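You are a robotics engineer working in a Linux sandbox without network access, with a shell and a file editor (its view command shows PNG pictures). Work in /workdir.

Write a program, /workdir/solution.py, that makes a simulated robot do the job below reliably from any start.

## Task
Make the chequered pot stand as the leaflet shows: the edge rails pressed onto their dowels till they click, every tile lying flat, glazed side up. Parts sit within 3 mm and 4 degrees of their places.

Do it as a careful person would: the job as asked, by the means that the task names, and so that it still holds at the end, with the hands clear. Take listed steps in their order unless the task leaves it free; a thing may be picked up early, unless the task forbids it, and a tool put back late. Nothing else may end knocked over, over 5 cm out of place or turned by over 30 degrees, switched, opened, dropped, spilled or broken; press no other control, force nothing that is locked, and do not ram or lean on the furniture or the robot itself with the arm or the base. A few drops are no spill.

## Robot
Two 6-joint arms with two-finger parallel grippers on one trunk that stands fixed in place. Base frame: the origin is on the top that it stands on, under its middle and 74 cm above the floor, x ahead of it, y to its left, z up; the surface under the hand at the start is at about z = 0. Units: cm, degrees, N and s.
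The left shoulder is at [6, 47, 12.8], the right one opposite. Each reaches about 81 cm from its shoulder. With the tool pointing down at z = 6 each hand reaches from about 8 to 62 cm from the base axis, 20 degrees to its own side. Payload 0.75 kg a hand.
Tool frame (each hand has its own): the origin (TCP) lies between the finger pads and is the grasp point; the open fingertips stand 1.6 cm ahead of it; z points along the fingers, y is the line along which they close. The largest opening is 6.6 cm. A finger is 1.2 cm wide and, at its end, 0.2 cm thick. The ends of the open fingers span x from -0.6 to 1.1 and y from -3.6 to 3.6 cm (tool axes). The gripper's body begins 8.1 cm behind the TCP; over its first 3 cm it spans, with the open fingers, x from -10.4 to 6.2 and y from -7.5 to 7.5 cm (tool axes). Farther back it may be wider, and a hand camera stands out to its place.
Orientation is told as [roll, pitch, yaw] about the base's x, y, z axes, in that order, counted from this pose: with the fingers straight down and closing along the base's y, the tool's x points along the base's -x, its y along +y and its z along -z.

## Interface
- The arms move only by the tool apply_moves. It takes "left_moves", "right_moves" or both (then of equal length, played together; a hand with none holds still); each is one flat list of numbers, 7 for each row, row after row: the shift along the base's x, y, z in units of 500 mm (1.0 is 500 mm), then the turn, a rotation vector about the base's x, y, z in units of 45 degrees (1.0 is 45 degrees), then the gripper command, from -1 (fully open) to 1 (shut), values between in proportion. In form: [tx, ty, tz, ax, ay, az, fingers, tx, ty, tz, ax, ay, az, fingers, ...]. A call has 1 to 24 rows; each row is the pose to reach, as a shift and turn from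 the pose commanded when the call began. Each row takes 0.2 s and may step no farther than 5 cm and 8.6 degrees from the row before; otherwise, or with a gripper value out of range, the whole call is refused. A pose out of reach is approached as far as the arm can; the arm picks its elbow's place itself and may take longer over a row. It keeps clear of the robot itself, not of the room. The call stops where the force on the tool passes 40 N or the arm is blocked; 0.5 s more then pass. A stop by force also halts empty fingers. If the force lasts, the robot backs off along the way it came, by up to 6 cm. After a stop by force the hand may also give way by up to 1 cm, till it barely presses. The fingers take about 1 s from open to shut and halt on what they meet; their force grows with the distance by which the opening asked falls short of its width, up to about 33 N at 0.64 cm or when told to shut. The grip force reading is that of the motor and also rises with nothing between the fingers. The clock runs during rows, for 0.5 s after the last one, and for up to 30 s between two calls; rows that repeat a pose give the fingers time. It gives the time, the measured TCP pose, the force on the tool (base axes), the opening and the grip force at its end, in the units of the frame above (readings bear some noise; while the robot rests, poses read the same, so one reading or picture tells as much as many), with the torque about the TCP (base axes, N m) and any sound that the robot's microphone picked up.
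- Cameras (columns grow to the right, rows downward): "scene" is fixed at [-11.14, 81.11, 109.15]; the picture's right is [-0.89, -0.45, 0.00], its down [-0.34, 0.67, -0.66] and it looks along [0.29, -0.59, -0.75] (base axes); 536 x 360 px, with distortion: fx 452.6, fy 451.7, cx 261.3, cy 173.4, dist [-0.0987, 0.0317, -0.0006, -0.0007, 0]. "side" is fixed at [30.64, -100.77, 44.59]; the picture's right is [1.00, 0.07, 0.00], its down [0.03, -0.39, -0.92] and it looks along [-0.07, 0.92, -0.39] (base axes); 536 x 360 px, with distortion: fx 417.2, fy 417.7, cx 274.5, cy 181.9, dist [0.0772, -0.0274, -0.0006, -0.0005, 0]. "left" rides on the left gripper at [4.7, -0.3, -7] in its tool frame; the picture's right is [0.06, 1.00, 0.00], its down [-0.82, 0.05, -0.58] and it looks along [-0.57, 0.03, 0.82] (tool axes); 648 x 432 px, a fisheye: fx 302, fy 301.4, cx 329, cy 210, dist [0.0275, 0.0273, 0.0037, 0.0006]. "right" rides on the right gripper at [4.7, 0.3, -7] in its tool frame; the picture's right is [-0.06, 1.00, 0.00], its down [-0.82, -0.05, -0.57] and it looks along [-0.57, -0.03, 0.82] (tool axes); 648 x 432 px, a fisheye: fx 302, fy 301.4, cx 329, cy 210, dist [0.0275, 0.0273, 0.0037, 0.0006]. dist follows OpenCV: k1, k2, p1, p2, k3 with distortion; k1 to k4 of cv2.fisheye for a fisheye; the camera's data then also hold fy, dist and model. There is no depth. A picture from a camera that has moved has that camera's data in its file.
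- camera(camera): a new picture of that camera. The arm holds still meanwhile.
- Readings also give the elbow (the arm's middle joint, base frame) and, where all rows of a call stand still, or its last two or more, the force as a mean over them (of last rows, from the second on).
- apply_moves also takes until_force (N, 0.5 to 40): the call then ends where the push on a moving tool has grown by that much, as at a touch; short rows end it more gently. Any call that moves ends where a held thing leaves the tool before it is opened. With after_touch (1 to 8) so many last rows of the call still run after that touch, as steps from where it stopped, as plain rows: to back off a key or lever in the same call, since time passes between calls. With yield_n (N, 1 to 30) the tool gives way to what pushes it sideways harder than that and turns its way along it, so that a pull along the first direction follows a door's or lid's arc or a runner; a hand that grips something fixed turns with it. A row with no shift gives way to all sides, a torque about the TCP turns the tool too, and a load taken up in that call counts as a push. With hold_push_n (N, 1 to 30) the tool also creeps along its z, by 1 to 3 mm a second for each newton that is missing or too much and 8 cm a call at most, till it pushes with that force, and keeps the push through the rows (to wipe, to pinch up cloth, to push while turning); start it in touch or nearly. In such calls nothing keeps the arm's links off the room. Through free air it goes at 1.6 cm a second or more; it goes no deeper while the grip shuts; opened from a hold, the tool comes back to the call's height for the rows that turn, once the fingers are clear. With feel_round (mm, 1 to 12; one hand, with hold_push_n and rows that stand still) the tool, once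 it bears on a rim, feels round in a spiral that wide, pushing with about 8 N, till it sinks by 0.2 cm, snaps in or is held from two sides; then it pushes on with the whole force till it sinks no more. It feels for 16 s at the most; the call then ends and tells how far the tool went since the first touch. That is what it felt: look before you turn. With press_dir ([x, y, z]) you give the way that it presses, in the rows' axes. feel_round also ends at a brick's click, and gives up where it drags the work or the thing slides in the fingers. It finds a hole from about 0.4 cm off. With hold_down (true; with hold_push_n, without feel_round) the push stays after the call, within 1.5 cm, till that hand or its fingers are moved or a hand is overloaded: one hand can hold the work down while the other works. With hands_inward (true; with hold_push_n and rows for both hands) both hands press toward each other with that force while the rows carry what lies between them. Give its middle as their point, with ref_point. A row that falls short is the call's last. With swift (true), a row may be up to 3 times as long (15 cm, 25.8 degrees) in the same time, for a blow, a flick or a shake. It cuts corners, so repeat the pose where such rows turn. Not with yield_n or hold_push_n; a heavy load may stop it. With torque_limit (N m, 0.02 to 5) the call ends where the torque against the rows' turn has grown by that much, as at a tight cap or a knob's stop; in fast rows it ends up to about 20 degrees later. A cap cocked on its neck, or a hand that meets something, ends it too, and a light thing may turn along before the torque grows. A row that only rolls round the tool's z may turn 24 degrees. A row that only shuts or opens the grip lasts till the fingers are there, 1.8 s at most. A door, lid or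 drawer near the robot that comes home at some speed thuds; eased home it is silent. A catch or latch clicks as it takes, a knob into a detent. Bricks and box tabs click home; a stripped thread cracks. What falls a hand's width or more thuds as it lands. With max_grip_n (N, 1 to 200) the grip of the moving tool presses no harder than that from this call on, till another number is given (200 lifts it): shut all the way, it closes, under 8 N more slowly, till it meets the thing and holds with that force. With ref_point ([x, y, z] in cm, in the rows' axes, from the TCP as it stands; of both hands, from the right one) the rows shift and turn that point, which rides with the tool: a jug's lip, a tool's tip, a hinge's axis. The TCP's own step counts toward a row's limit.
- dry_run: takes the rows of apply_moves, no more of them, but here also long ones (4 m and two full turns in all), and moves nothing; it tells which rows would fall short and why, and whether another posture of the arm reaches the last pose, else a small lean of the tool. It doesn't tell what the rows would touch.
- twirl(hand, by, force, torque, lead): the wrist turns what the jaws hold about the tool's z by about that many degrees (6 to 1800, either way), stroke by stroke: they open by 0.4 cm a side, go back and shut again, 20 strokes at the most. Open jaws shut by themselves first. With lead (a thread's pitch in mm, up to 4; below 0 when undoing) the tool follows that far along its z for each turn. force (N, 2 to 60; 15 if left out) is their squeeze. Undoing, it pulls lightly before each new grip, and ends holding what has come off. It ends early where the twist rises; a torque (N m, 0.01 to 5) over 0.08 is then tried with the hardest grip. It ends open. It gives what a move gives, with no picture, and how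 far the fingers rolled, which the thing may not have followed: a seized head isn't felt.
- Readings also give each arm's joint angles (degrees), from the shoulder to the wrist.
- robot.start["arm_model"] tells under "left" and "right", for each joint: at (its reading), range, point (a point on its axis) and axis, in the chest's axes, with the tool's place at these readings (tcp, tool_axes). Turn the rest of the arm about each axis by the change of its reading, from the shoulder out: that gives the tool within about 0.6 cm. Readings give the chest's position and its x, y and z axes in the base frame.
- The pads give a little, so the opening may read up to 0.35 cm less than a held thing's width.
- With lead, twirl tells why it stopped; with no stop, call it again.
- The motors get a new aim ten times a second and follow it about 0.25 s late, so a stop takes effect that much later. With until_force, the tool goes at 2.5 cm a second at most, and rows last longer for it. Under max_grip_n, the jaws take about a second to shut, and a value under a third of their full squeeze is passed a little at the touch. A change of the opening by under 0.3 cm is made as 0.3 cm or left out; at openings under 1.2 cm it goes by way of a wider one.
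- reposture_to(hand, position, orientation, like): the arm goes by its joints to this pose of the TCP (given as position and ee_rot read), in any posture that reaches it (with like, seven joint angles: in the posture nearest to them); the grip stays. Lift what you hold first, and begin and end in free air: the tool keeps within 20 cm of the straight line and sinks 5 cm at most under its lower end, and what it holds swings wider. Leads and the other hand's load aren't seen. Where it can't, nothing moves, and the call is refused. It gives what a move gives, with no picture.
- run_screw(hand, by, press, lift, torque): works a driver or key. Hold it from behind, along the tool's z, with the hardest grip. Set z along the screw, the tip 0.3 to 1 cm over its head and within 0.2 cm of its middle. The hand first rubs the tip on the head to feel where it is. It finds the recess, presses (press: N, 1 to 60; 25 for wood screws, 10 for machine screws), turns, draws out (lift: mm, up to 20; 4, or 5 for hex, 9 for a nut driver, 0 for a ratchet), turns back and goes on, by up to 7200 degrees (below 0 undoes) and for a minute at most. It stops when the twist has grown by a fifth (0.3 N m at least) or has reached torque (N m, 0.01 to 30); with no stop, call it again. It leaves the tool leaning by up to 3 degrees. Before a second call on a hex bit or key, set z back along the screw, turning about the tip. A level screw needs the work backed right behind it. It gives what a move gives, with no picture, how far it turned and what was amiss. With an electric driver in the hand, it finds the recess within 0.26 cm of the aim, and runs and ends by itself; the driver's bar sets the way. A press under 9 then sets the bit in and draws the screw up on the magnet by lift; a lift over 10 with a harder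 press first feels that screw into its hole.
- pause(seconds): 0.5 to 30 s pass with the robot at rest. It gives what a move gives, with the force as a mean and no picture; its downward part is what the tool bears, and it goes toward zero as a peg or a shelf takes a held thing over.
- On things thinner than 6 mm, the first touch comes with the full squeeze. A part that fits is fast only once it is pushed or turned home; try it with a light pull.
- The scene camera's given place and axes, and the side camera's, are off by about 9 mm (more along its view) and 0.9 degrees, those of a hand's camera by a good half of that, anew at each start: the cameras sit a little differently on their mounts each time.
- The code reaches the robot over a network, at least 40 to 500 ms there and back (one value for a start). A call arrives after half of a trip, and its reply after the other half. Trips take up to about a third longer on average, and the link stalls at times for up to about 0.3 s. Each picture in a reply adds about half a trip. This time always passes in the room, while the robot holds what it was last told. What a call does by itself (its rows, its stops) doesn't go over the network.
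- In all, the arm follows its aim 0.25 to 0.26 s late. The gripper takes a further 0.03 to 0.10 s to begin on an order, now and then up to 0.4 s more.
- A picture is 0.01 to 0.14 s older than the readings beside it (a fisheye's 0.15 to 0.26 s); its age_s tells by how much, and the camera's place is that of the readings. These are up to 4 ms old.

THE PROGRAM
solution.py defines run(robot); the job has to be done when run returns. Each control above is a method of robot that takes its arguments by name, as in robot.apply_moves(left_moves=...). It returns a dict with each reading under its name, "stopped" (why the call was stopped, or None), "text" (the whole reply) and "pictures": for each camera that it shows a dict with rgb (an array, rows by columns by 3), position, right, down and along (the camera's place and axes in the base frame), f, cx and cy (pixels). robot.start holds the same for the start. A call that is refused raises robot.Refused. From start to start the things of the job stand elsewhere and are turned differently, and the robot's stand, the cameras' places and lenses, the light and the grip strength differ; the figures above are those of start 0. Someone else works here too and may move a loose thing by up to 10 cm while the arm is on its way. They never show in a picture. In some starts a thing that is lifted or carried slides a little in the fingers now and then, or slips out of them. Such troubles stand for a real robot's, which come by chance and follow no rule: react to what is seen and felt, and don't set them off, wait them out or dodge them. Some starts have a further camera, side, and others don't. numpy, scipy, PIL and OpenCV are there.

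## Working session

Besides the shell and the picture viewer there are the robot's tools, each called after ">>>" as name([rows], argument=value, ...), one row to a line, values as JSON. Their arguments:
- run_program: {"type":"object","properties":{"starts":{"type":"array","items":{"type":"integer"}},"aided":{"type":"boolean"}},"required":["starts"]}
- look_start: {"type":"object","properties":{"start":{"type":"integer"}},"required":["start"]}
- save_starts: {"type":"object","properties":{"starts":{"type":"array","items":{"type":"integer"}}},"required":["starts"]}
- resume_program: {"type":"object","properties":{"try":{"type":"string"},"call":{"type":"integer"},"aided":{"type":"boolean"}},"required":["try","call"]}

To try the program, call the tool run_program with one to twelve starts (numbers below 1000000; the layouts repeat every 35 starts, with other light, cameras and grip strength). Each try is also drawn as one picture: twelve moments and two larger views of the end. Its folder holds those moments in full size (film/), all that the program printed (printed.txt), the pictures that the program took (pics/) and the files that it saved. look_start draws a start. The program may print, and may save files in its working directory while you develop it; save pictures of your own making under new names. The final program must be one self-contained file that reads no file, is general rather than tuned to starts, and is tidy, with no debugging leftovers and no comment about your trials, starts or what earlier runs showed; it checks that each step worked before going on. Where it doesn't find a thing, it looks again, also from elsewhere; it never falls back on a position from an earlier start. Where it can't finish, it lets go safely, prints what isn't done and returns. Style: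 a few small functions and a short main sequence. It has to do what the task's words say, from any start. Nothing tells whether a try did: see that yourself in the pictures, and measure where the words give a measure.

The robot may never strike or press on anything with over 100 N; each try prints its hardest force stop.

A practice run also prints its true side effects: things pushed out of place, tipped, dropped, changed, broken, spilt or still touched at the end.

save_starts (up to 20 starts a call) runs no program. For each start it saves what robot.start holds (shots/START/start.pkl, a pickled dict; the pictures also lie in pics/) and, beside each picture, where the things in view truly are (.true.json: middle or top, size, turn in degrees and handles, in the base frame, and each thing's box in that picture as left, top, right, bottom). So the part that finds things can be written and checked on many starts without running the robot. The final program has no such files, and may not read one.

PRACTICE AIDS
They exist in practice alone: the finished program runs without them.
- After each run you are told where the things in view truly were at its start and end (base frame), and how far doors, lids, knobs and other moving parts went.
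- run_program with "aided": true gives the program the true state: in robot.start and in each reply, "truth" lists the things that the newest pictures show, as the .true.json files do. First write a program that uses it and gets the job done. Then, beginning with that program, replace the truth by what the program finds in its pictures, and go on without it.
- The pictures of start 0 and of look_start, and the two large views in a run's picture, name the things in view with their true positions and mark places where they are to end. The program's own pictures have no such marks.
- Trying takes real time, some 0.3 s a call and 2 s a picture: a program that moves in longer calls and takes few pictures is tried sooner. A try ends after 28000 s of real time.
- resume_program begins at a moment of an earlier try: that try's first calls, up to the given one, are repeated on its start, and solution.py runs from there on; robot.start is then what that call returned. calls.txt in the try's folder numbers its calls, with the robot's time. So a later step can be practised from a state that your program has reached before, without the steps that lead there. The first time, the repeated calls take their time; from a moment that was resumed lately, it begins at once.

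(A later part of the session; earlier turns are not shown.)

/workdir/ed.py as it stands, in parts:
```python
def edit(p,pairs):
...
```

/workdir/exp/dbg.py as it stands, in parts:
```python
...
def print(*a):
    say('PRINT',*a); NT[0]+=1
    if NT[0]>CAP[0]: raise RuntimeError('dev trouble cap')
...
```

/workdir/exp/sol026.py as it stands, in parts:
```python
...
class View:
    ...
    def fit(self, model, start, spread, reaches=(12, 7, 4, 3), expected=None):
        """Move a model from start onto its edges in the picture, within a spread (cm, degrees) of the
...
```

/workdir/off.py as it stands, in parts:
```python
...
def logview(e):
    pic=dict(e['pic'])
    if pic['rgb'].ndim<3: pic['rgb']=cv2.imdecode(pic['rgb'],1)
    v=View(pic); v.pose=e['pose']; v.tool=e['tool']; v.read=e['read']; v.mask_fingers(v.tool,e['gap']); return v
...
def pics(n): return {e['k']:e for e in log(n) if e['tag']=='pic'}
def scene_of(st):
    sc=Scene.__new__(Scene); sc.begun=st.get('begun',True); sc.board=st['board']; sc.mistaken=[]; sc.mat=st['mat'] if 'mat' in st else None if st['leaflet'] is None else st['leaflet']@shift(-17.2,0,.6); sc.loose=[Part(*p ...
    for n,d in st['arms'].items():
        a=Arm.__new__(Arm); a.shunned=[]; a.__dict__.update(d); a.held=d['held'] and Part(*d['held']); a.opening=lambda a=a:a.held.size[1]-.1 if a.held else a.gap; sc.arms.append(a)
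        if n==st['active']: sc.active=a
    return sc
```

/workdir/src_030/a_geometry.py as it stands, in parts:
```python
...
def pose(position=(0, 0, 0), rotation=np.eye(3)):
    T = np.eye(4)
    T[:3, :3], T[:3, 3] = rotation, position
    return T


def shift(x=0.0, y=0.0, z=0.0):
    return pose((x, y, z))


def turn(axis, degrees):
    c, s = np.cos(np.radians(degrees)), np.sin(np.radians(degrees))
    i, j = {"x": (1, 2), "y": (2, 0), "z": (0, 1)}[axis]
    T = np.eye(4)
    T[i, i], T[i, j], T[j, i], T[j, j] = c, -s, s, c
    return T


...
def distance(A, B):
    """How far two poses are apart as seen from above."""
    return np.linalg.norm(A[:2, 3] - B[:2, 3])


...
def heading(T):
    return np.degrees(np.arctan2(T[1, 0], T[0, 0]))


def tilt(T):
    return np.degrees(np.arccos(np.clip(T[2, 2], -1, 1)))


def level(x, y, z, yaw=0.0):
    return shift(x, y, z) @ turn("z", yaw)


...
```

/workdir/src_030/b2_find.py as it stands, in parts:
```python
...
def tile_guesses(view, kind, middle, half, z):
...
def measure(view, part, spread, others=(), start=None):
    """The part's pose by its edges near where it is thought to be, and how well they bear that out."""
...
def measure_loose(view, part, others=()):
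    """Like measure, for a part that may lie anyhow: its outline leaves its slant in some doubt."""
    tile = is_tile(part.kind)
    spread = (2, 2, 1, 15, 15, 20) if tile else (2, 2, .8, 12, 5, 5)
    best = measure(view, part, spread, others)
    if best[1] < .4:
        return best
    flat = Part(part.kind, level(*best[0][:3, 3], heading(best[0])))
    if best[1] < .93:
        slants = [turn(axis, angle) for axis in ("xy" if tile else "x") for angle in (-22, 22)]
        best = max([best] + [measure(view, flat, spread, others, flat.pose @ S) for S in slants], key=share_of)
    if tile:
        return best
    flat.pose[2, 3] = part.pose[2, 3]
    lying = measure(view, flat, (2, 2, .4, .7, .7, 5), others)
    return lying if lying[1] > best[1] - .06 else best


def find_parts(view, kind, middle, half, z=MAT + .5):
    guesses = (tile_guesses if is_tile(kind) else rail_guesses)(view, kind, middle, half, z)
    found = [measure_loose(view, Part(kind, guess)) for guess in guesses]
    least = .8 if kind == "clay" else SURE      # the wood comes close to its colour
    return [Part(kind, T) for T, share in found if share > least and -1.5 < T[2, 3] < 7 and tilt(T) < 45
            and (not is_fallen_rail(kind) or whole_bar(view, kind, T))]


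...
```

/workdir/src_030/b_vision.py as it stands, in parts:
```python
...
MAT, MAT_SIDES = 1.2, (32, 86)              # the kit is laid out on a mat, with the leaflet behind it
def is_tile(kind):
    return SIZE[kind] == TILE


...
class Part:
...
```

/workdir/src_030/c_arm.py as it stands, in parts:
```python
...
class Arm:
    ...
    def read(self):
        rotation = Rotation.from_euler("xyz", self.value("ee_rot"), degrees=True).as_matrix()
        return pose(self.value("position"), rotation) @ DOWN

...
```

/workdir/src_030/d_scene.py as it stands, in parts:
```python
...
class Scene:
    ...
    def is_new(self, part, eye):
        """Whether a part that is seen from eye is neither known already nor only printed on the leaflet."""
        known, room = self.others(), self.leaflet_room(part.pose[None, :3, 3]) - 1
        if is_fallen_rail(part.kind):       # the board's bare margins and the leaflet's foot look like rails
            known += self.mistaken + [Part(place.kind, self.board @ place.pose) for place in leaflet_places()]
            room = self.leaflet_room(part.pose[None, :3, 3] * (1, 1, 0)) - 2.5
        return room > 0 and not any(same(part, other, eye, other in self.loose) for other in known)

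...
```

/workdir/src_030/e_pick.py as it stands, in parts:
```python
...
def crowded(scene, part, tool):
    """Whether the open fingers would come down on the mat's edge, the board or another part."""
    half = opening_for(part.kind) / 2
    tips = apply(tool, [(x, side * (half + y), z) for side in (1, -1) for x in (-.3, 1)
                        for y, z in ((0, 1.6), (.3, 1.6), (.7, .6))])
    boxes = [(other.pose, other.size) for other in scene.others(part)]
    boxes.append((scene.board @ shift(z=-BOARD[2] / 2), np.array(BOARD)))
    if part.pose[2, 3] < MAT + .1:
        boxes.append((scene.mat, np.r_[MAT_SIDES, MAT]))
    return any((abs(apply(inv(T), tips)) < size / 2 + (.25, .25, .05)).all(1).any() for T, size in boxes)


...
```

```bash
cd /workdir; cat src/f_fit.py src/g_main.py
```

```text
# ---------------------------------------------------------------- fitting a part

FEEL = [(0, 0), (1, 0), (-1, 0), (0, 1), (0, -1), (1, 1), (2.2, 0), (1, -1), (-1, -1), (-2.2, 0), (-1, 1)]


def line_up(scene, arm, place, rim, twist=0.0):
    """Steer the held part over its place by sight. Returns the tool's pose with the part level with the rim."""
    cost, quarter = best_drop(scene, arm, place.kind, scene.board @ place.pose, inv(arm.held.pose))
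    if cost == np.inf:
        raise Trouble(f"the {NAME[place.kind]} can't be fitted as it is held")

    def above(board, height):
        return board @ shift(z=height) @ place.pose @ quarter @ turn("z", twist) @ inv(arm.held.pose)

    board, height = scene.board, 4.5
    for _ in range(7):
        if height > 3:
            go(scene, arm, above(board, height), 2.5)
        else:
            arm.glide(above(board, height + .8), .9)
            arm.glide(above(board, height))
        view, aimed = arm.look(), above(board, height)
        see_held(arm, view)
        board = see_board(scene, arm, view)
        if board is None:
            board, height = locate_board(scene, arm), 4.5
        elif distance(above(board, height), aimed) < (1.5 if height > 3 else .5):
            if height < 3:
                ready = arm.raised(above(board, rim), .35)
                arm.settle(ready, .07 if is_tile(place.kind) else .06, 6)
                if abs(difference(ready, arm.tool())[2]) < .3:
                    return above(board, rim)
            height = 1.8
    raise Trouble(f"the {NAME[place.kind]} can't be lined up")


def sink(arm, touch, depth):
    """Lower the tool below its pose at the rim. While the part is caught there, slide it about under a light load."""
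    drift, wind = np.zeros(3), 0.0
    for spot in FEEL:
        for _ in range(3):
            arm.push(pose(drift) @ arm.raised(touch, -depth), wind)
            miss = difference(touch, arm.tool())[:3]
            if miss[2] > .6 * depth or arm.value("force")[2] > 22:
                return miss[2] > .6 * depth
            wind = min(wind + .15, max(.9 - depth, 0))
            miss = (miss + (touch @ DOWN)[:3, :2] @ spot * .15) * (1, 1, 0)
            size = np.linalg.norm(miss)
            drift += miss * np.clip(1.3 * size, .1, .25) / size
            if size < .06:
                break
    return False


def inspect(scene, place, view):
    """A part's pose from its place, as a shift and turn; None if it isn't seen there."""
    board = see_board(scene, scene.active, view, [Part(place.kind, scene.board @ place.pose)])
    if board is None:
        return None
    part = Part(place.kind, board @ place.pose)
    spread = (.5, .5, .3, 5, 5, 5) if is_tile(place.kind) else (.5, .5, .3, 1, 3, 2)
    seen, share = measure(view, part, spread, scene.others(place))
    if is_tile(place.kind) and distance(seen, part.pose) < .35 and abs(seen[2, 3] - part.pose[2, 3]) < .6:
        seen = measure(view, part, (.5, .5, .03, .7, .7, 5), scene.others(place))[0]    # a free slant blurs the shift
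    return to_vector(inv(part.pose) @ seen) if share > .5 else None


def back_off(arm):
    arm.gap = OPEN
    arm.travel(shift(z=3.5) @ arm.tool(), speed=1.5)
    return arm.look()


def handiest(scene, part, turned=False):
    """The arm that best lays its fingertips on a part's top, and its pose there; turned asks for another side."""
    options = []
    for arm in scene.arms:
        for lean, cost in LEANS.items():
            hold = grip(part.kind, lean)
            for touch in (part.pose @ Q @ shift(z=bite(part.kind, hold)) @ hold for Q in quarters(part.kind)):
                swing = angle(touch, arm.tool())
                change = swing / 60 + 8 * (turned and swing < 45) if arm is scene.active else 6
                options.append((cost + change + max(strain(scene, arm, shift(z=z) @ touch) for z in (0, 6)), arm, touch))
    cost, arm, touch = min(options, key=cost_of)
    if cost == np.inf:
        raise Trouble(f"no arm reaches the {NAME[part.kind]}")
    return arm, touch


def look_at(scene, place, turned=False):
    arm, touch = handiest(scene, Part(place.kind, scene.board @ place.pose), turned)
    arm.gap = OPEN
    go(scene, arm, shift(z=5) @ touch)
    return arm.look()


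def fingertips_on(scene, part):
    """Bring shut fingertips just over the part's top. Returns the arm and its pose where they touch it."""
    arm, touch = handiest(scene, part)
    arm.gap = 0
    go(scene, arm, shift(z=4) @ touch)
    arm.glide(shift(z=1.4) @ touch, .9)
    arm.settle(arm.raised(touch, .4), .15, 3)
    return arm, touch


def press(scene, rail, along):
    """Press a rail with the fingertips, harder and harder, until it clicks or the force is spent."""
    clicks = scene.clicks()
    arm, touch = fingertips_on(scene, Part(rail.kind, scene.board @ rail.pose @ shift(along * HOLE[rail.kind], 0, .2)))
    wind, force = .2, np.zeros(3)
    while scene.clicks() <= clicks and force[2] < 32 and np.linalg.norm(force) < 35 and wind < 14:
        wind += .6 if np.linalg.norm(force) < 27 else .3
        arm.push(touch, wind)
        force = arm.value("force")
    arm.rise(2.5)


def press_home(scene):
    """Press the rails, those near the hand first, until there have been as many clicks as there are rails."""
    rails = sorted(scene.rails(), key=lambda rail: distance(scene.board @ rail.pose, scene.active.tool()))
    for count, (along, rail) in enumerate(itertools.product((0, .6, -.6), rails)):
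        if scene.clicks() >= len(rails):
            return
        if count and see_board(scene, scene.active, back_off(scene.active)) is None:
            locate_board(scene, scene.active)
        press(scene, rail, along)


def seat_rail(scene, place, view):
    """Press a rail home if it sits on its dowels. Tells whether it does."""
    off = inspect(scene, place, view)
    if off is None:
        off = inspect(scene, place, look_at(scene, place, True))
    in_line = off is not None and abs(off[0]) < .4 and abs(off[1]) < .25 and abs(off[5]) < 2
    if not in_line and scene.clicks() <= len(scene.rails()):
        return False
    scene.fitted.append(place)
    press_home(scene)
    if scene.clicks() < len(scene.rails()):
        off = inspect(scene, place, look_at(scene, place))
        if off is None or off[2] > .7 or abs(off[4]) > 2:
            scene.fitted.remove(place)
    return place in scene.fitted


def fit_rail(scene, arm, place):
    for twist in (0, .7, -.7):
        if sink(arm, line_up(scene, arm, place, DOWEL, twist), .7):
            break
        arm.rise(1.5)
    else:
        raise Trouble(f"the {NAME[place.kind]} doesn't go onto its dowels")
    arm.push(arm.tool())
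    release(arm, 2.6)
    if not seat_rail(scene, place, back_off(arm)):
        raise Trouble(f"the {NAME[place.kind]} isn't on its dowels")


def lies_flat(off, slack):
    """A tile can only ride on a rib if a corner of it stands out over the rib's crest."""
    corner = abs(off[:2]).max() + TILE[0] / 2 * np.radians(abs(off[5]))
    return corner < .16 * slack and off[2] < .3 and np.hypot(*off[3:5]) < 3


def nudge(scene, place, off):
    """Draw a tile that rides on a rib down into its pocket, with the fingertips on its glaze."""
    tile = scene.board @ place.pose @ from_vector(off)
    arm, touch = fingertips_on(scene, Part(place.kind, level(*tile[:3, 3], heading(tile))))
    arm.push(touch, .6)
    way = (scene.board @ place.pose - tile)[:3, 3] * (1, 1, 0)
    goal = pose(way * (1 + .12 / (np.linalg.norm(way) + .01))) @ arm.tool()
    drift = np.zeros(3)
    for _ in range(4):
        drift += difference(goal, arm.tool())[:3] * (1, 1, 0)
        arm.push(pose(drift) @ touch, .8)
    arm.rise(2.5)


def bed_tile(scene, place, view):
    """Help a tile into its pocket if it isn't quite in. Tells whether it lies there."""
    for slack in (1, 1.1, 1.2, 1.25, 1.3, 1.35):
        off = inspect(scene, place, view)
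        if off is None:
            view = look_at(scene, place, True)
        elif lies_flat(off, slack):
            scene.fitted.append(place)
            return True
        elif np.hypot(*off[:2]) < 1.5:
            nudge(scene, place, off)
            view = back_off(scene.active)
        else:
            break
    return False


def lay_tile(scene, arm, place):
    clicks, touch = scene.clicks(), line_up(scene, arm, place, RIDGE)
    sink(arm, touch, RIDGE - np.clip(bite(place.kind, inv(arm.held.pose)) - .36, .22, .4))
    release(arm, 4.95)
    if not bed_tile(scene, place, back_off(arm)):
        raise Trouble(f"the {NAME[place.kind]} doesn't lie in its pocket")
    scene.unchecked.append(place)
    if scene.clicks() < clicks:
        press_home(scene)


# ---------------------------------------------------------------- the job

def nearly_in(scene, part, place):
    offs = [inv(scene.board @ place.pose @ Q) @ part.pose for Q in quarters(place.kind)]
    return part.kind == place.kind and any(np.linalg.norm(off[:3, 3]) < 1.3 and abs(heading(off)) < 8 for off in offs)


def finish(scene, part, place):
    """Work in a part that already lies over its place, without lifting it. Tells whether that worked."""
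    view = look_at(scene, place)
    scene.loose.remove(part)
    if not (bed_tile if is_tile(part.kind) else seat_rail)(scene, place, view):
        scene.loose.append(part)
        return False
    if is_tile(part.kind):
        scene.unchecked.append(place)
    return True


def fit_next(scene):
    """Bring a part of the kind whose turn it is to its place, or on its way there."""
    kind = scene.open_places()[0].kind
    places = [place for place in scene.open_places() if place.kind == kind]
    search(scene, kind)
    if scene.lying(*FALLEN[kind]):
        return (right_tile if is_tile(kind) else right_rail)(scene, scene.lying(*FALLEN[kind])[0])
    if any(nearly_in(scene, *pair) and finish(scene, *pair) for pair in itertools.product(scene.loose, places)):
        return
    arm, part, hold, place = choose(scene, places)
    pick_up(scene, arm, part, hold, place)
    if place is None:
        put_down(scene, arm, scene.arms[arm is scene.arms[0]])
    elif is_tile(kind):
        lay_tile(scene, arm, place)
    else:
        fit_rail(scene, arm, place)


def check_next(scene):
    """Look once more at the nearest tile that has been laid."""
    place = min(scene.unchecked, key=lambda place: distance(scene.board @ place.pose, scene.active.tool()))
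    view = look_at(scene, place)
    scene.unchecked.remove(place)
    scene.fitted.remove(place)
    if not bed_tile(scene, place, view):
        raise Trouble(f"a {NAME[place.kind]} has come out of its pocket")


def assemble(scene):
    """One step of the work. True while there is more to do."""
    if scene.open_places():
        fit_next(scene)
    elif scene.unchecked:
        check_next(scene)
    else:
        press_home(scene)
        return False
    return True


def free_hand(scene):
    """Lift the working hand clear, and lay down what it still holds."""
    arm = scene.active
    if arm.held and not holding(arm):
        arm.held = None
    arm.rise(2)
    if arm.held:
        put_down(scene, arm, arm)
    arm.gap = OPEN


def recover(scene):
    """Free the hand and see what has become of the board and of things near the hand."""
    arm = scene.active
    spot = arm.tool()[:2, 3]
    free_hand(scene)
    if scene.mat is not None:
        if distance(arm.tool(), scene.board) < 25:
            locate_board(scene, arm)
        look_round(scene, arm, [(*spot, 45)])


def persist(scene, step):
    """Repeat a step while it has more to do, and after setbacks unless there are too many in a row."""
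    setbacks = 0
    for _ in range(70):
        try:
            if setbacks:
                recover(scene)
            if not step(scene):
                return
            setbacks = 0
        except Trouble as trouble:
            print(f"Setback: {trouble}.")
            setbacks += 1
            if setbacks > 7:
                break
    raise Trouble("the work doesn't get on")


def withdraw(scene):
    if scene.active:
        free_hand(scene)
        park(scene, scene.active)


def report(scene):
    missing = [NAME[place.kind] for place in scene.open_places()]
    faults = [f"{missing.count(name)} x {name} not fitted" for name in NAME.values() if name in missing]
    if scene.clicks() < len(scene.rails()):
        faults.append(f"{len(scene.rails()) - scene.clicks()} x rail not clicked home")
    print("Not done: " + ", ".join(faults) + "." if faults else "All rails have clicked and all tiles lie flat.")


def run(robot):
    scene = Scene(robot)
    for steps in ((calibrate, survey, assemble), (withdraw,)):
        try:
            for step in steps:
                persist(scene, step)
        except Trouble as trouble:
            print(f"Giving up: {trouble}.")
    report(scene)
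```

```bash
cd /workdir; cat off.py; cat exp/dbg.py; ls runs/031_start65 | head; ls runs/031_start65/pics | tail -12; sed -n '/505 950/,/556 1051/p' runs/031_start65/out.txt | cut -c1-220 | head -70
```

```text
import pickle,sys
import glob
for f in ('a_geometry','b_vision','b2_find','c_arm','d_scene','e_pick','f_fit','g_main'): exec(open(f'/workdir/src/{f}.py').read())
from tools import sheet,load,truth,zoom,gam
np.set_printoptions(linewidth=200,suppress=True,precision=2)
class Fake:
    def __init__(s,start): s.start=start
def draw(v,T,edges,k=1.0,im=None,col=(255,0,0)):
    if im is None: im=cv2.resize((255*(v.image/255.)**.7).astype(np.uint8),None,fx=k,fy=k,interpolation=cv2.INTER_CUBIC)
    for p in v.project(T,edges.points): cv2.circle(im,tuple(int(a*8) for a in np.clip((p+.5)*k-.5,-1e4,1e4)),8,col,-1,cv2.LINE_AA,3)
    return im
def logview(e):
    pic=dict(e['pic'])
    if pic['rgb'].ndim<3: pic['rgb']=cv2.imdecode(pic['rgb'],1)
    v=View(pic); v.pose=e['pose']; v.tool=e['tool']; v.read=e['read']; v.mask_fingers(v.tool,e['gap']); return v
def log(n): return pickle.load(open(glob.glob(f'/workdir/runs/{n}/log.pkl')[0],'rb'))
def pics(n): return {e['k']:e for e in log(n) if e['tag']=='pic'}
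def scene_of(st):
    sc=Scene.__new__(Scene); sc.begun=st.get('begun',True); sc.board=st['board']; sc.mistaken=[]; sc.mat=st['mat'] if 'mat' in st else None if st['leaflet'] is None else st['leaflet']@shift(-17.2,0,.6); sc.loose=[Part(*p) for p in st['loose']]; sc.fitted=[Part(*p) for p in st['fitted']]; sc.arms=[]; sc.active=None
    for n,d in st['arms'].items():
        a=Arm.__new__(Arm); a.shunned=[]; a.__dict__.update(d); a.held=d['held'] and Part(*d['held']); a.opening=lambda a=a:a.held.size[1]-.1 if a.held else a.gap; sc.arms.append(a)
        if n==st['active']: sc.active=a
    return sc


# ---- development wrapper
import pickle, time, traceback, copy, sys
LOG=[]; OUT=open('out.txt','w'); np.set_printoptions(linewidth=200,suppress=True,precision=2)
SC=[None]; TRUTH=[None]; NP=[0]; NC=[0]; NOW=[0]
def say(*a): OUT.write(' '.join([f'[{NC[0]} {NOW[0]}]']+[str(x) for x in a])+'\n'); OUT.flush()
NT=[0]; CAP=[10,2000]
def print(*a):
    say('PRINT',*a); NT[0]+=1
    if NT[0]>CAP[0]: raise RuntimeError('dev trouble cap')
def snap():
    s=SC[0]
    if s is None: return None
    return dict(begun=s.begun,unchecked=len(s.unchecked),board=s.board,mat=s.mat,loose=[(p.kind,p.pose) for p in s.loose],fitted=[(p.kind,p.pose) for p in s.fitted],active=s.active and s.active.name,
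      arms={a.name:dict({k:copy.copy(v) for k,v in a.__dict__.items() if k not in('robot','reply','held')},held=a.held and (a.held.kind,a.held.pose.copy())) for a in s.arms})
class Rb:
    def __init__(s,r): s.r=r; s.start=r.start; s.Refused=r.Refused
    def apply_moves(s,**k):
        R=s.r.apply_moves(**k); NC[0]+=1; NOW[0]=R['time']
        if R["time"]>CAP[1]: raise RuntimeError('dev time cap')
        for k in R:
            if 'reach' in k: say('   !!',k,R[k])
        if R.get('heard') or R['stopped']: say('   !!',R.get('heard'),(R['stopped'] or '')[:150])
        return R
    def camera(s,**k):
        s.last=s.r.camera(**k); NC[0]+=1; NP[0]+=1; TRUTH[0]=s.last.get('truth')
        if s.last.get('heard'): say('   !! camera heard',s.last['heard'])
        return s.last
def stack(): return '>'.join(f.name for f in traceback.extract_stack() if f.name in TRACK)
_play=Arm.play; _look=Arm.look
def play(self,poses):
    try: _play(self,poses)
    finally: LOG.append(dict(tag='play',call=NC[0],n=self.name,aim=self.aim,read=self.read(),tool=self.tool(),bias=self.bias.copy(),reply={k:v for k,v in self.reply.items() if k not in('truth','pictures','text')},rows=len(poses),where=stack()))
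def look(self):
    v=_look(self); r=self.robot.last; pic=dict(r['pictures'][self.name]); pic['rgb']=cv2.imencode('.png',pic['rgb'])[1]
    LOG.append(dict(tag='pic',call=NC[0],k=NP[0],n=self.name,pic=pic,pose=v.pose,tool=v.tool,read=v.read,gap=self.opening()+(.1 if self.held else 0),truth=TRUTH[0],held=self.held and (self.held.kind,self.held.pose.copy()),where=stack(),time=NOW[0],scene=snap()))
    return v
Arm.play=play; Arm.look=look
_init=Scene.__init__
def init(self,robot): _init(self,robot); SC[0]=self
Scene.__init__=init
def dump(): pickle.dump(LOG,open('log.pkl','wb'))
TRACK={'calibrate','survey','search','pick_up','put_down','line_up','sink','press','nudge','recover','back_off','release','locate_board','settle','park','check_next','look_at'}
def wrap(name,after=None,before=None):
    f=globals()[name]
    def g(*a,**k):
        if before: before(*a,**k)
        r=f(*a,**k)
        if after: after(r,*a,**k)
        return r
    globals()[name]=g
def near(T):
    if not TRUTH[0]: return ''
    t=min(TRUTH[0],key=lambda t:np.linalg.norm(T[:3,3]-t['centre'])); return f"truth {t['name'][:5]} {t['centre']} yaw {t['yaw']} tilt {t['tilt']}"
wrap('fit_errors',lambda r,s,g:say('calib',round(r,2),len(g),to_vector(s.board)[[0,1,5]],*[a.error for a in s.arms]))
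wrap('survey',lambda r,s:say('survey',{k:len(s.lying(k)) for k in SIZE if s.lying(k)}))
wrap('look_round',lambda r,s,a,sp,*k:len(sp)==1 and say(' look_round',a.name,np.round(sp[0]),{k:len(s.lying(k)) for k in SIZE if s.lying(k)}))
wrap('assemble',before=lambda s:LOG.append(dict(tag='step',call=NC[0],scene=snap())))
wrap('choose',lambda r,s,p:say('JOB',r[0].name,r[1].kind,r[1].pose[:3,3],'tilt',round(tilt(r[1].pose)),'->',r[3] and r[3].pose[:2,3],'lean',round(to_vector(r[2]@DOWN)[4]),'x',r[2][0,3].round(1)))
wrap('pick_up',lambda r,s,a,p,h,pl:say('  held pic',NP[0],'tilt was',round(tilt(p.pose)),to_vector(h@a.held.pose),'bite',round(bite(p.kind,inv(a.held.pose)),2),a.opening()))
_held=see_held
def see_held(arm,view,just_taken=False):
    b=arm.held.pose; _held(arm,view,just_taken); d=to_vector(inv(b)@arm.held.pose)
    if not just_taken and (abs(d[:3]).max()>.1 or abs(d[3:]).max()>1): say('  held changed pic',NP[0],d)
_mb=measure_board; LASTQ=[0]
def measure_board(*a,**k):
    r=_mb(*a,**k); LASTQ[0]=max(LASTQ[0],r[1]); return r
_sb=see_board
def see_board(scene,arm,view,*a):
    b=scene.board; LASTQ[0]=0; r=_sb(scene,arm,view,*a)
    if r is None or LASTQ[0]<.7 or distance(r,b)>.25: say('  board pic',NP[0],round(LASTQ[0],2),r is not None and difference(r,b))
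    return r
wrap('line_up',lambda r,s,a,p,rim,*k:say('  lined',difference(a.tool(),a.raised(r,.35))))
_sink=sink
def sink(arm,touch,depth):
    n=NC[0]; r=_sink(arm,touch,depth); say('  sink',r,'steps',NC[0]-n,'depth',round(depth,2),difference(arm.tool(),touch)[:3],arm.value('force')); return r
wrap('inspect',lambda r,s,p,v:say('  inspect pic',NP[0],r,near(s.board@p.pose)))
wrap('press',lambda r,s,p,al:say('  pressed',al,s.clicks(),[e['reply'][s.active.name+'_force'] for e in LOG if e['tag']=='play' and e['where'].endswith('press') and e['n']==s.active.name][-2]))
wrap('nudge',lambda r,s,p,o:say('  NUDGED'))
_run=run
def run(robot):
    try: _run(Rb(robot))
    except BaseException: say(traceback.format_exc()); raise
    finally: say('END cpu',round(time.process_time())); dump()
def tiles_near(x,y): return [(t['name'][:5],t['centre'],t['yaw'],t['tilt']) for t in TRUTH[0] or [] if np.hypot(t['centre'][0]-x,t['centre'][1]-y)<7]
wrap('right_tile',lambda r,s,p:say('  TURNED',s.active.origin[:2,3],tiles_near(*s.active.origin[:2,3]),[(q.kind,q.pose[:3,3]) for q in s.loose if distance(q.pose,s.active.origin)<7]),before=lambda s,p:say('TURN',p.kind,p.pose[:3,3]))
TRACK|={'right_tile','come_down'}
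_rp=lambda s,**k:(lambda R:(say('REPOSTURE',k,R['text'][:600].replace('\n',' | ')),R)[1])(s.r.reposture_to(**k))
Rb.reposture_to=_rp
def rails_near(): return [(t['name'][:1],*t['centre'],t['yaw'],t['tilt']) for t in TRUTH[0] or [] if 'rail' in t['name'] and t['centre'][2]>1.9]
wrap('study',lambda r,s,p:say('  STUDY',p.kind,'->',r.kind,to_vector(r.pose),'heading',round(heading(r.pose)),rails_near()))
wrap('tip_over',lambda r,s,a:say('  TIPPED'))
wrap('swing_over',lambda r,s,p:say('  SWUNG'))
wrap('right_rail',lambda r,s,p:say('  RIGHTED',[(q.kind,*q.pose[:3,3].round(1).tolist()) for q in s.loose if not is_tile(q.kind) and q.pose[2,3]>2.2],rails_near()))
TRACK|={'study','tip_over','swing_over','right_rail'}
calls.txt
film
film.png
log.pkl
out.txt
pics
printed.txt
solution.py
715_right.json
715_right.png
718_right.json
718_right.png
720_right.json
720_right.png
722_right.json
722_right.png
724_right.json
724_right.png
726_right.json
726_right.png
[505 950.5] DROPPED green [-9.89 -5.98  4.31] 14
[505 950.5] PRINT Setback: dev drop.
[510 958.1]  look_round right [ 27. -12.  45.] {'green': 1}
[510 958.1]   AFTER [('g', 25.4, -11.7, 3.3, 0.0, 45)]
[510 958.1] JOB right green [ 32.12 -29.81   1.72] tilt 5 -> [ 5.2 -7.8] lean 20 x 0.9
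[520 976.8]   held pic 128 tilt was 0 [-0.01 -0.01  0.16 -0.47 -0.46  0.13] bite 0.77 4.69
[522 980.7]   board pic 129 0.93 [-0.05  0.26  0.18 -0.05  0.14 -0.09]
[530 1001.5]   lined [-0.05  0.01  0.09  0.05 -0.11 -0.15]
[531 1002.5]   sink True steps 1 depth 0.1 [-0.07 -0.02 -0.13] [-0.5 -0.4  3.6]
[536 1007.4]   inspect pic 131 [-0.05  0.01  0.01 -0.05 -0.01  0.03] truth green [41.8, -12.8, 3.4] yaw -90.0 tilt 0
[539 1016.0]  look_round right [38 -2 90] {}
[541 1021.2]  look_round right [ 38 -20  45] {}
[543 1024.5]  look_round right [ 42 -36  45] {}
[545 1027.9]  look_round right [ 26 -42   0] {}
[547 1032.6]  look_round right [ 18 -26  45] {'green': 1}
[547 1032.6] JOB right green [ 24.73 -12.08   4.23] tilt 14 -> [ 0.  -2.6] lean 14 x 0.7
[549 1037.2] PRINT Setback: the green tile isn't where it was.
[554 1047.4]  look_round right [ 26. -13.  45.] {}
[554 1047.4]   AFTER [('g', 25.3, -11.7, 3.2, 0.0, 44)]
[556 1051.3]  look_round right [38 -2 90] {}
```

```bash
cd /workdir; cat tools.py; cat > /tmp/a.py <<'E'
exec(open('/workdir/off.py').read())
P=pics('031_start65')
ks=[k for k,e in P.items() if 505<=e['call']<=556]
for k in ks: print(k,P[k]['call'],P[k]['where'])
sel=[k for k in ks if P[k]['call'] in (510,547,549,554)]
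ims=[(255*(logview(P[k]).image/255.)**.7).astype(np.uint8) for k in sel]
im=np.vstack([np.hstack(ims[:2]),np.hstack(ims[2:4])])
cv2.imwrite('/workdir/v/a.png',im[...,::-1])
E
python3 /tmp/a.py
```

```text
import pickle, json, glob, numpy as np, cv2
from PIL import Image
def load(s): return pickle.load(open(f'/workdir/shots/{s}/start.pkl','rb'))
def truth(s):
    out={}
    for f in glob.glob(f'/workdir/shots/{s}/pics/*.true.json'):
        for t in json.load(open(f))['things']:
            out[(t['name'],tuple(t['centre']))]=t
    return sorted(out.values(),key=lambda t:(t['name'],t['centre']))
def sheet(ims,cols,path,scale=1):
    h=max(i.shape[0] for i in ims); w=max(i.shape[1] for i in ims)
    rows=(len(ims)+cols-1)//cols
    o=np.zeros((rows*h,cols*w,3),np.uint8)
    for k,i in enumerate(ims): o[k//cols*h:k//cols*h+i.shape[0],k%cols*w:k%cols*w+i.shape[1]]=i
    if scale!=1: o=cv2.resize(o,None,fx=scale,fy=scale,interpolation=cv2.INTER_CUBIC if scale>1 else cv2.INTER_AREA)
    Image.fromarray(o).save(path)
def pic(path): return np.array(Image.open(path).convert('RGB'))
def zoom(im,x0,y0,w,h,k): return cv2.resize(np.ascontiguousarray(im[y0:y0+h,x0:x0+w]),None,fx=k,fy=k,interpolation=cv2.INTER_CUBIC)
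def gam(im,g=0.6): return (255*(im/255.)**g).astype(np.uint8)
def gridzoom(im,x0,y0,w,h,k,step=20):
    z=zoom(im,x0,y0,w,h,k).copy()
    for x in range((x0//step+1)*step,x0+w,step):
        X=int((x-x0+.5)*k); cv2.line(z,(X,0),(X,8),(255,0,0),1); cv2.putText(z,str(x),(X-10,20),0,0.4,(255,0,0),1)
        for y in range((y0//step+1)*step,y0+h,step): cv2.circle(z,(X,int((y-y0+.5)*k)),1,(255,0,0),-1)
    for y in range((y0//step+1)*step,y0+h,step): cv2.putText(z,str(y),(0,int((y-y0+.5)*k)+4),0,0.4,(255,0,0),1)
    return z
124 508 recover>locate_board
125 510 recover
126 513 pick_up
127 516 pick_up
128 520 pick_up
129 522 line_up
130 525 line_up
131 536 back_off
132 539 search
133 541 search
134 543 search
135 545 search
136 547 search
137 549 pick_up
138 552 recover>locate_board
139 554 recover
140 556 search
```

View /workdir/v/a.png

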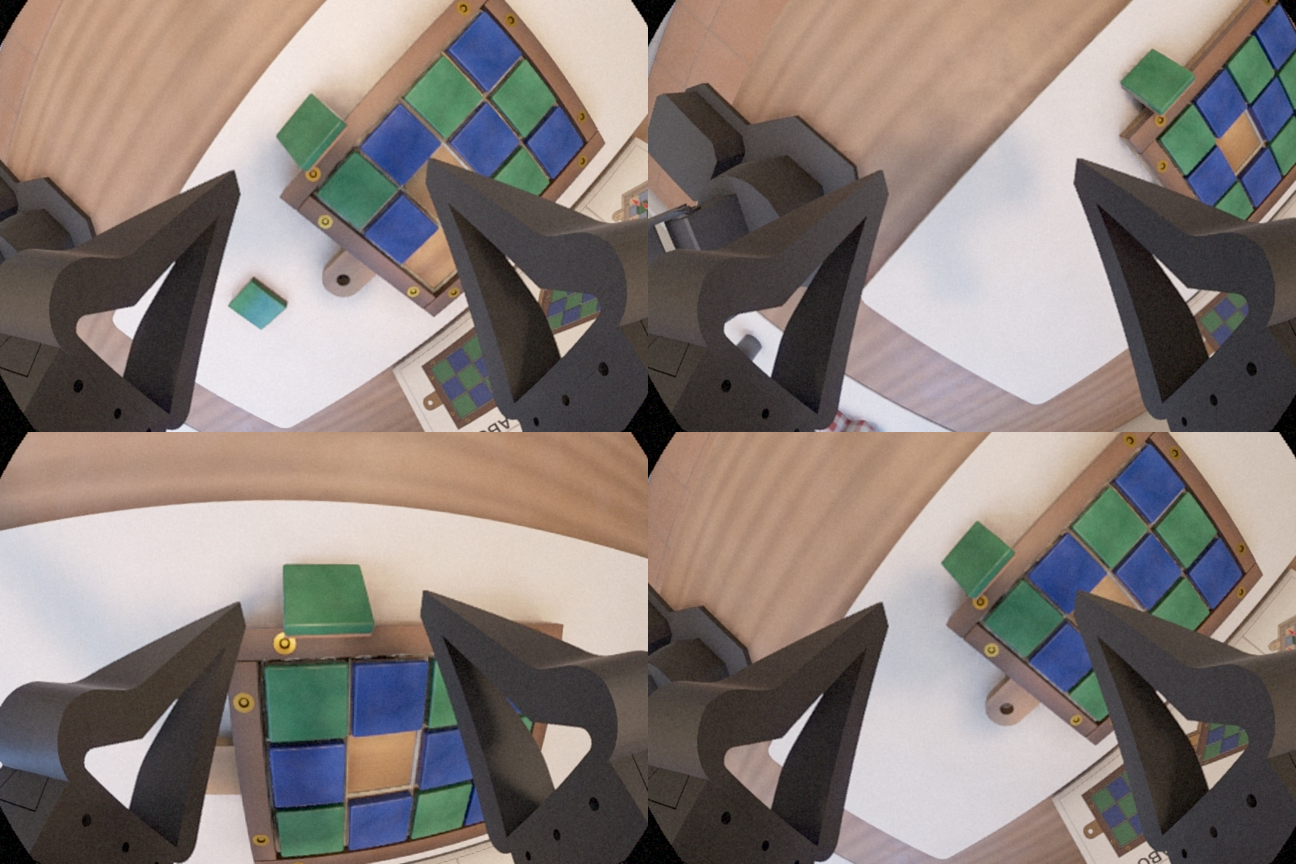

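```bash
cd /workdir; cat > /tmp/a.py <<'E'
exec(open('/workdir/off.py').read())
import time
P=pics('031_start65')
def ml(view, part, others=(), angles=(-22,22)):
    tile = is_tile(part.kind)
    spread = (2, 2, 1, 15, 15, 20)
    best = measure(view, part, spread, others)
    first=best[1]
    flat = Part(part.kind, level(*best[0][:3, 3], heading(best[0])))
    res=[(0,best)]
    for axis in 'xy':
        for a in angles:
            S=flat.pose@turn(axis,a)
            res.append(((axis,a,'exp flat'),measure(view, flat, spread, others, S)))
            res.append(((axis,a,'exp slant'),measure(view, Part(part.kind,S), spread, others)))
    return res
for k in (124,125,132,133,136,137,138,139,140):
    e=P[k]; v=logview(e); sc=scene_of(e['scene'])
    print('pic',k,e['where'],[ (t['centre'],t['tilt']) for t in e['truth'] if t['tilt']>20])
    for z,mid,half in ((MAT+.5,v.pose[:2,3],32),(sc.board[2,3]+1.3,sc.board[:2,3],13)):
        for g in tile_guesses(v,'green',mid,half,z):
            if distance(g,shift(25.3,-11.7))<5:
                r=ml(v,Part('green',g),angles=(-45,-22,22,45))
                print('  guess',g[:3,3],round(heading(g)),'first',round(r[0][1][1],2))
                for n,(T,s) in sorted(r,key=lambda x:-x[1][1])[:3]: print('      ',n,T[:3,3],round(tilt(T)),round(s,2))
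E
python3 /tmp/a.py
```

```text
pic 124 recover>locate_board [([25.4, -11.7, 3.3], 45)]
pic 125 recover [([25.4, -11.7, 3.3], 45)]
  guess [ 25.33 -12.18   1.7 ] -2 first 0.53
       ('y', -45, 'exp slant') [ 25.23 -11.98   2.77] 44 1.0
       ('y', -22, 'exp slant') [ 25.23 -11.98   2.75] 44 1.0
       ('y', 22, 'exp slant') [ 25.25 -12.03   1.5 ] 41 0.81
  guess [ 24.68 -11.72   4.1 ] -3 first 0.52
       ('y', -45, 'exp slant') [ 25.23 -11.96   2.89] 44 1.0
       ('y', 45, 'exp slant') [ 25.29 -11.95   3.68] 48 0.77
       ('y', -22, 'exp slant') [ 24.81 -11.93   3.51] 21 0.56
pic 132 search [([25.3, -11.7, 3.2], 44)]
pic 133 search [([25.3, -11.7, 3.2], 44)]
pic 136 search [([25.3, -11.7, 3.2], 44)]
  guess [ 25.63 -11.05   1.7 ] 9 first 0.75
       ('y', -45, 'exp slant') [ 25.37 -11.47   2.55] 41 0.9
       ('y', -22, 'exp slant') [ 25.55 -11.32   2.12] 33 0.87
       ('x', -45, 'exp flat') [ 25.47 -11.37   2.24] 5 0.75
  guess [ 23.36 -12.23   4.1 ] 15 first 0.65
       ('y', -45, 'exp slant') [ 25.08 -12.02   3.31] 47 0.94
       ('y', -22, 'exp slant') [ 25.31 -11.55   2.71] 42 0.92
       ('x', 45, 'exp slant') [ 24.93 -12.18   3.58] 42 0.76
pic 137 pick_up [([25.3, -11.7, 3.2], 44)]
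  guess [ 25.24 -11.45   1.7 ] 3 first 0.53
       ('y', -45, 'exp slant') [ 25.06 -11.75   3.16] 44 0.98
       ('y', 22, 'exp flat') [ 25.24 -11.75   0.88] 24 0.77
       ('y', 45, 'exp slant') [ 25.21 -11.74   2.27] 35 0.77
  guess [ 23.36 -11.73   4.1 ] 5 first 0.4
       ('y', -45, 'exp slant') [ 24.49 -11.76   2.67] 44 0.64
       ('y', -22, 'exp slant') [ 24.67 -11.76   3.78] 21 0.53
       ('x', 45, 'exp slant') [ 24.63 -12.     4.05] 42 0.53
pic 138 recover>locate_board [([25.3, -11.7, 3.2], 44)]
pic 139 recover [([25.3, -11.7, 3.2], 44)]
  guess [ 25.2  -12.16   1.7 ] -1 first 0.48
       ('y', -45, 'exp slant') [ 25.12 -11.89   3.12] 44 1.0
       ('y', -22, 'exp slant') [ 25.12 -11.89   3.09] 44 1.0
       ('y', 22, 'exp slant') [ 25.2  -11.84   1.39] 34 0.8
  guess [ 23.38 -11.71   4.1 ] -2 first 0.33
       ('y', -45, 'exp slant') [ 25.12 -11.88   3.24] 45 1.0
       ('y', 45, 'exp slant') [ 25.16 -11.88   3.33] 42 0.78
       ('y', -22, 'exp slant') [ 24.86 -11.85   3.31] 31 0.72
pic 140 search [([25.3, -11.7, 3.2], 44)]
```

```bash
cd /workdir; ls -la exp; cat exp/e11.py; sed -n '500,512p' runs/031_start65/calls.txt | cut -c1-150
```

```text
total 432
drwxr-xr-x  2 agent agent  4096 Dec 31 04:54 .
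drwxr-xr-x 16 agent agent  4096 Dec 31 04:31 ..
-rw-r--r--  1 agent agent  1815 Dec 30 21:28 base.py
-rw-r--r--  1 agent agent  6374 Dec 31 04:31 dbg.py
-rw-r--r--  1 agent agent  1195 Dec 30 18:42 e1.py
-rw-r--r--  1 agent agent   972 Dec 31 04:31 e10.py
-rw-r--r--  1 agent agent  1014 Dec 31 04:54 e11.py
-rw-r--r--  1 agent agent  1366 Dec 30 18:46 e2.py
-rw-r--r--  1 agent agent  1495 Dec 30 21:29 e3.py
-rw-r--r--  1 agent agent  3012 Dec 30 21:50 e4.py
-rw-r--r--  1 agent agent  2781 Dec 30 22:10 e5.py
-rw-r--r--  1 agent agent  2395 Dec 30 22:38 e6.py
-rw-r--r--  1 agent agent   486 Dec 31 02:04 e7.py
-rw-r--r--  1 agent agent  3191 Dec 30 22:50 e8.py
-rw-r--r--  1 agent agent  1257 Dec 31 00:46 e9.py
-rw-r--r--  1 agent agent  1041 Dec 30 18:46 kin.py
-rw-r--r--  1 agent agent  2540 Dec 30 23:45 plancheck.py
-rw-r--r--  1 agent agent   992 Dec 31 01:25 showheld.py
-rw-r--r--  1 agent agent   950 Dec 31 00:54 showtile.py
-rw-r--r--  1 agent agent 63094 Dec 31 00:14 sol020.py
-rw-r--r--  1 agent agent 67869 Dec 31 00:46 sol021.py
-rw-r--r--  1 agent agent 68957 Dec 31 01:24 sol023.py
-rw-r--r--  1 agent agent 69943 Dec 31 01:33 sol024.py
-rw-r--r--  1 agent agent 74870 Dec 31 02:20 sol026.py
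-rw-r--r--  1 agent agent   776 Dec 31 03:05 stray.py
# drop experiment for tiles
CAP[:]=[22,3500]
RNG=[None]; DROPS=[4]; SEED=0
_lay_tile=lay_tile
def lay_tile(scene,arm,place):
    if RNG[0] is None: RNG[0]=np.random.default_rng(int(abs(arm.robot.start['left_position'][0])*100)+SEED)
    r=RNG[0]
    if DROPS[0]>0 and r.random()<.3:
        DROPS[0]-=1
        for _ in range(500):
            T=scene.board@level(r.uniform(-13,9),r.uniform(-8,16)*arm.side,r.uniform(3.5,7.5),r.uniform(0,360))@turn('x',r.uniform(-12,12))@turn('y',r.uniform(-20,20))
            if strain(scene,arm,T@inv(arm.held.pose),arm.angles()[5])<3: break
        go(scene,arm,T@inv(arm.held.pose),2.5); arm.held=None; arm.fingers(5.6)
        say('DROPPED',place.kind,to_vector(inv(scene.board)@T)[:3],len(scene.fitted))
        raise Trouble('dev drop')
    _lay_tile(scene,arm,place)
wrap('recover',lambda r,s:say('  AFTER',[(t['name'][:1],*t['centre'],t['yaw'],t['tilt']) for t in TRUTH[0] or [] if 'tile' in t['name'] and (t['centre'][2]>1.9 and t['centre'][2]!=3.4 or t['tilt']>30)]))
500 939.9 s apply_moves
501 941.5 s apply_moves
502 941.7 s camera
503 947.2 s apply_moves
504 949.5 s apply_moves
505 950.5 s apply_moves
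506 951.7 s apply_moves
507 954.5 s apply_moves
508 954.6 s camera
509 958.1 s apply_moves
510 958.2 s camera
511 964.4 s apply_moves
512 965.4 s apply_moves
```

```bash
cd /workdir; cat ed.py; python3 - <<'E'
from ed import edit
edit('b2_find.py',[("""    if tile:
        return best
    flat.pose""","""    if tile and best[1] < .85:      # it may lean against something
        steep = [measure(view, Part(part.kind, flat.pose @ turn(axis, angle)), spread, others)
                 for axis in "xy" for angle in (-48, 48)]
        best = max([best] + [fit for fit in steep if fit[1] > .85], key=share_of)
    if tile:
        return best
    flat.pose"""),
("""    return [Part(kind, T) for T, share in found if share > least and -1.5 < T[2, 3] < 7 and tilt(T) < 45
            and (not""","""    steepest = 65 if is_tile(kind) else 45
    return [Part(kind, T) for T, share in found if share > least and -1.5 < T[2, 3] < 7 and tilt(T) < steepest
            and (not""")])
edit('e_pick.py',[("    if part.pose[2, 3] < MAT + .1:\n","    if part.pose[2, 3] < MAT + .1 or tilt(part.pose) > 32:\n")])
E
cat > /tmp/a.py <<'E'
exec(open('/workdir/off.py').read())
import time,sys
for run in sys.argv[1:]:
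    P=pics(run); n=0; t0=time.time()
    for k,e in P.items():
        w=e['where']
        if not (w.endswith('survey') or w.endswith('search') or w.endswith('recover')): continue
        v=logview(e); sc=scene_of(e['scene']); n+=1
        for kind in ('blue','green','clay'):
            parts=find_parts(v,kind,v.pose[:2,3],32)
            if sc.begun: parts+=find_parts(v,kind,sc.board[:2,3],13,sc.board[2,3]+1.3)
            for p in parts:
                if tilt(p.pose)>35:
                    t=min(e['truth'],key=lambda t:np.linalg.norm(p.pose[:3,3]-t['centre']))
                    print(run,k,w,kind,p.pose[:3,3],round(tilt(p.pose)),'new',sc.is_new(p,v.pose[:3,3]),'| truth',t['name'][:6],t['centre'],t['tilt'],flush=True)
    print(run,n,'pics',round(time.time()-t0),flush=True)
E
(python3 /tmp/a.py 031_start60 031_start61 031_start62 031_start63 029_start40 029_start41 029_start42 > /tmp/o1.txt &  python3 /tmp/a.py 031_start64 031_start66 031_start67 029_start43 029_start44 029_start45 029_start46 > /tmp/o2.txt; wait); cat /tmp/o1.txt /tmp/o2.txt
```

```text
def edit(p,pairs):
    p='/workdir/src/'+p; s=open(p).read()
    for a,b in pairs:
        if isinstance(a,tuple):
            i=s.index(a[0]); j=s.index(a[1],i) if a[1] else len(s); s=s[:i]+b+s[j:]
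        else:
            assert s.count(a)==1,(p,a,s.count(a)); s=s.replace(a,b)
    open(p,'w').write(s)
031_start60 22 pics 20
031_start61 15 pics 9
031_start62 10 survey blue [17.41 -4.08  1.82] 46 new True | truth blue t [17.8, -3.8, 1.4] 18
031_start62 14 pics 6
031_start63 15 pics 6
029_start40 82 search green [20.39  8.65  1.37] 64 new False | truth green  [20.2, 8.1, 1.8] 0
029_start40 21 pics 9
029_start41 16 survey blue [ 11.74 -17.11   0.45] 48 new False | truth blue t [12.1, -17.0, 0.6] 0
029_start41 10 pics 3
029_start42 10 pics 2
031_start64 129 search blue [41.63 -7.11  2.86] 41 new False | truth blue t [41.8, -7.6, 3.4] 0
031_start64 129 search blue [41.59 -6.85  3.87] 44 new False | truth blue t [41.8, -7.6, 3.4] 0
031_start64 15 pics 7
031_start66 114 recover green [42.81 -3.53  1.98] 55 new False | truth green  [42.0, -2.6, 3.4] 0
031_start66 119 recover blue [43.11 14.03  2.09] 44 new False | truth blue t [41.9, 12.9, 3.4] 0
031_start66 15 pics 6
031_start67 17 pics 6
029_start43 12 pics 3
029_start44 10 survey blue [16.44 20.05  0.88] 43 new True | truth blue t [16.2, 19.6, 1.2] 12
029_start44 11 pics 3
029_start45 11 pics 5
029_start46 10 pics 3
```

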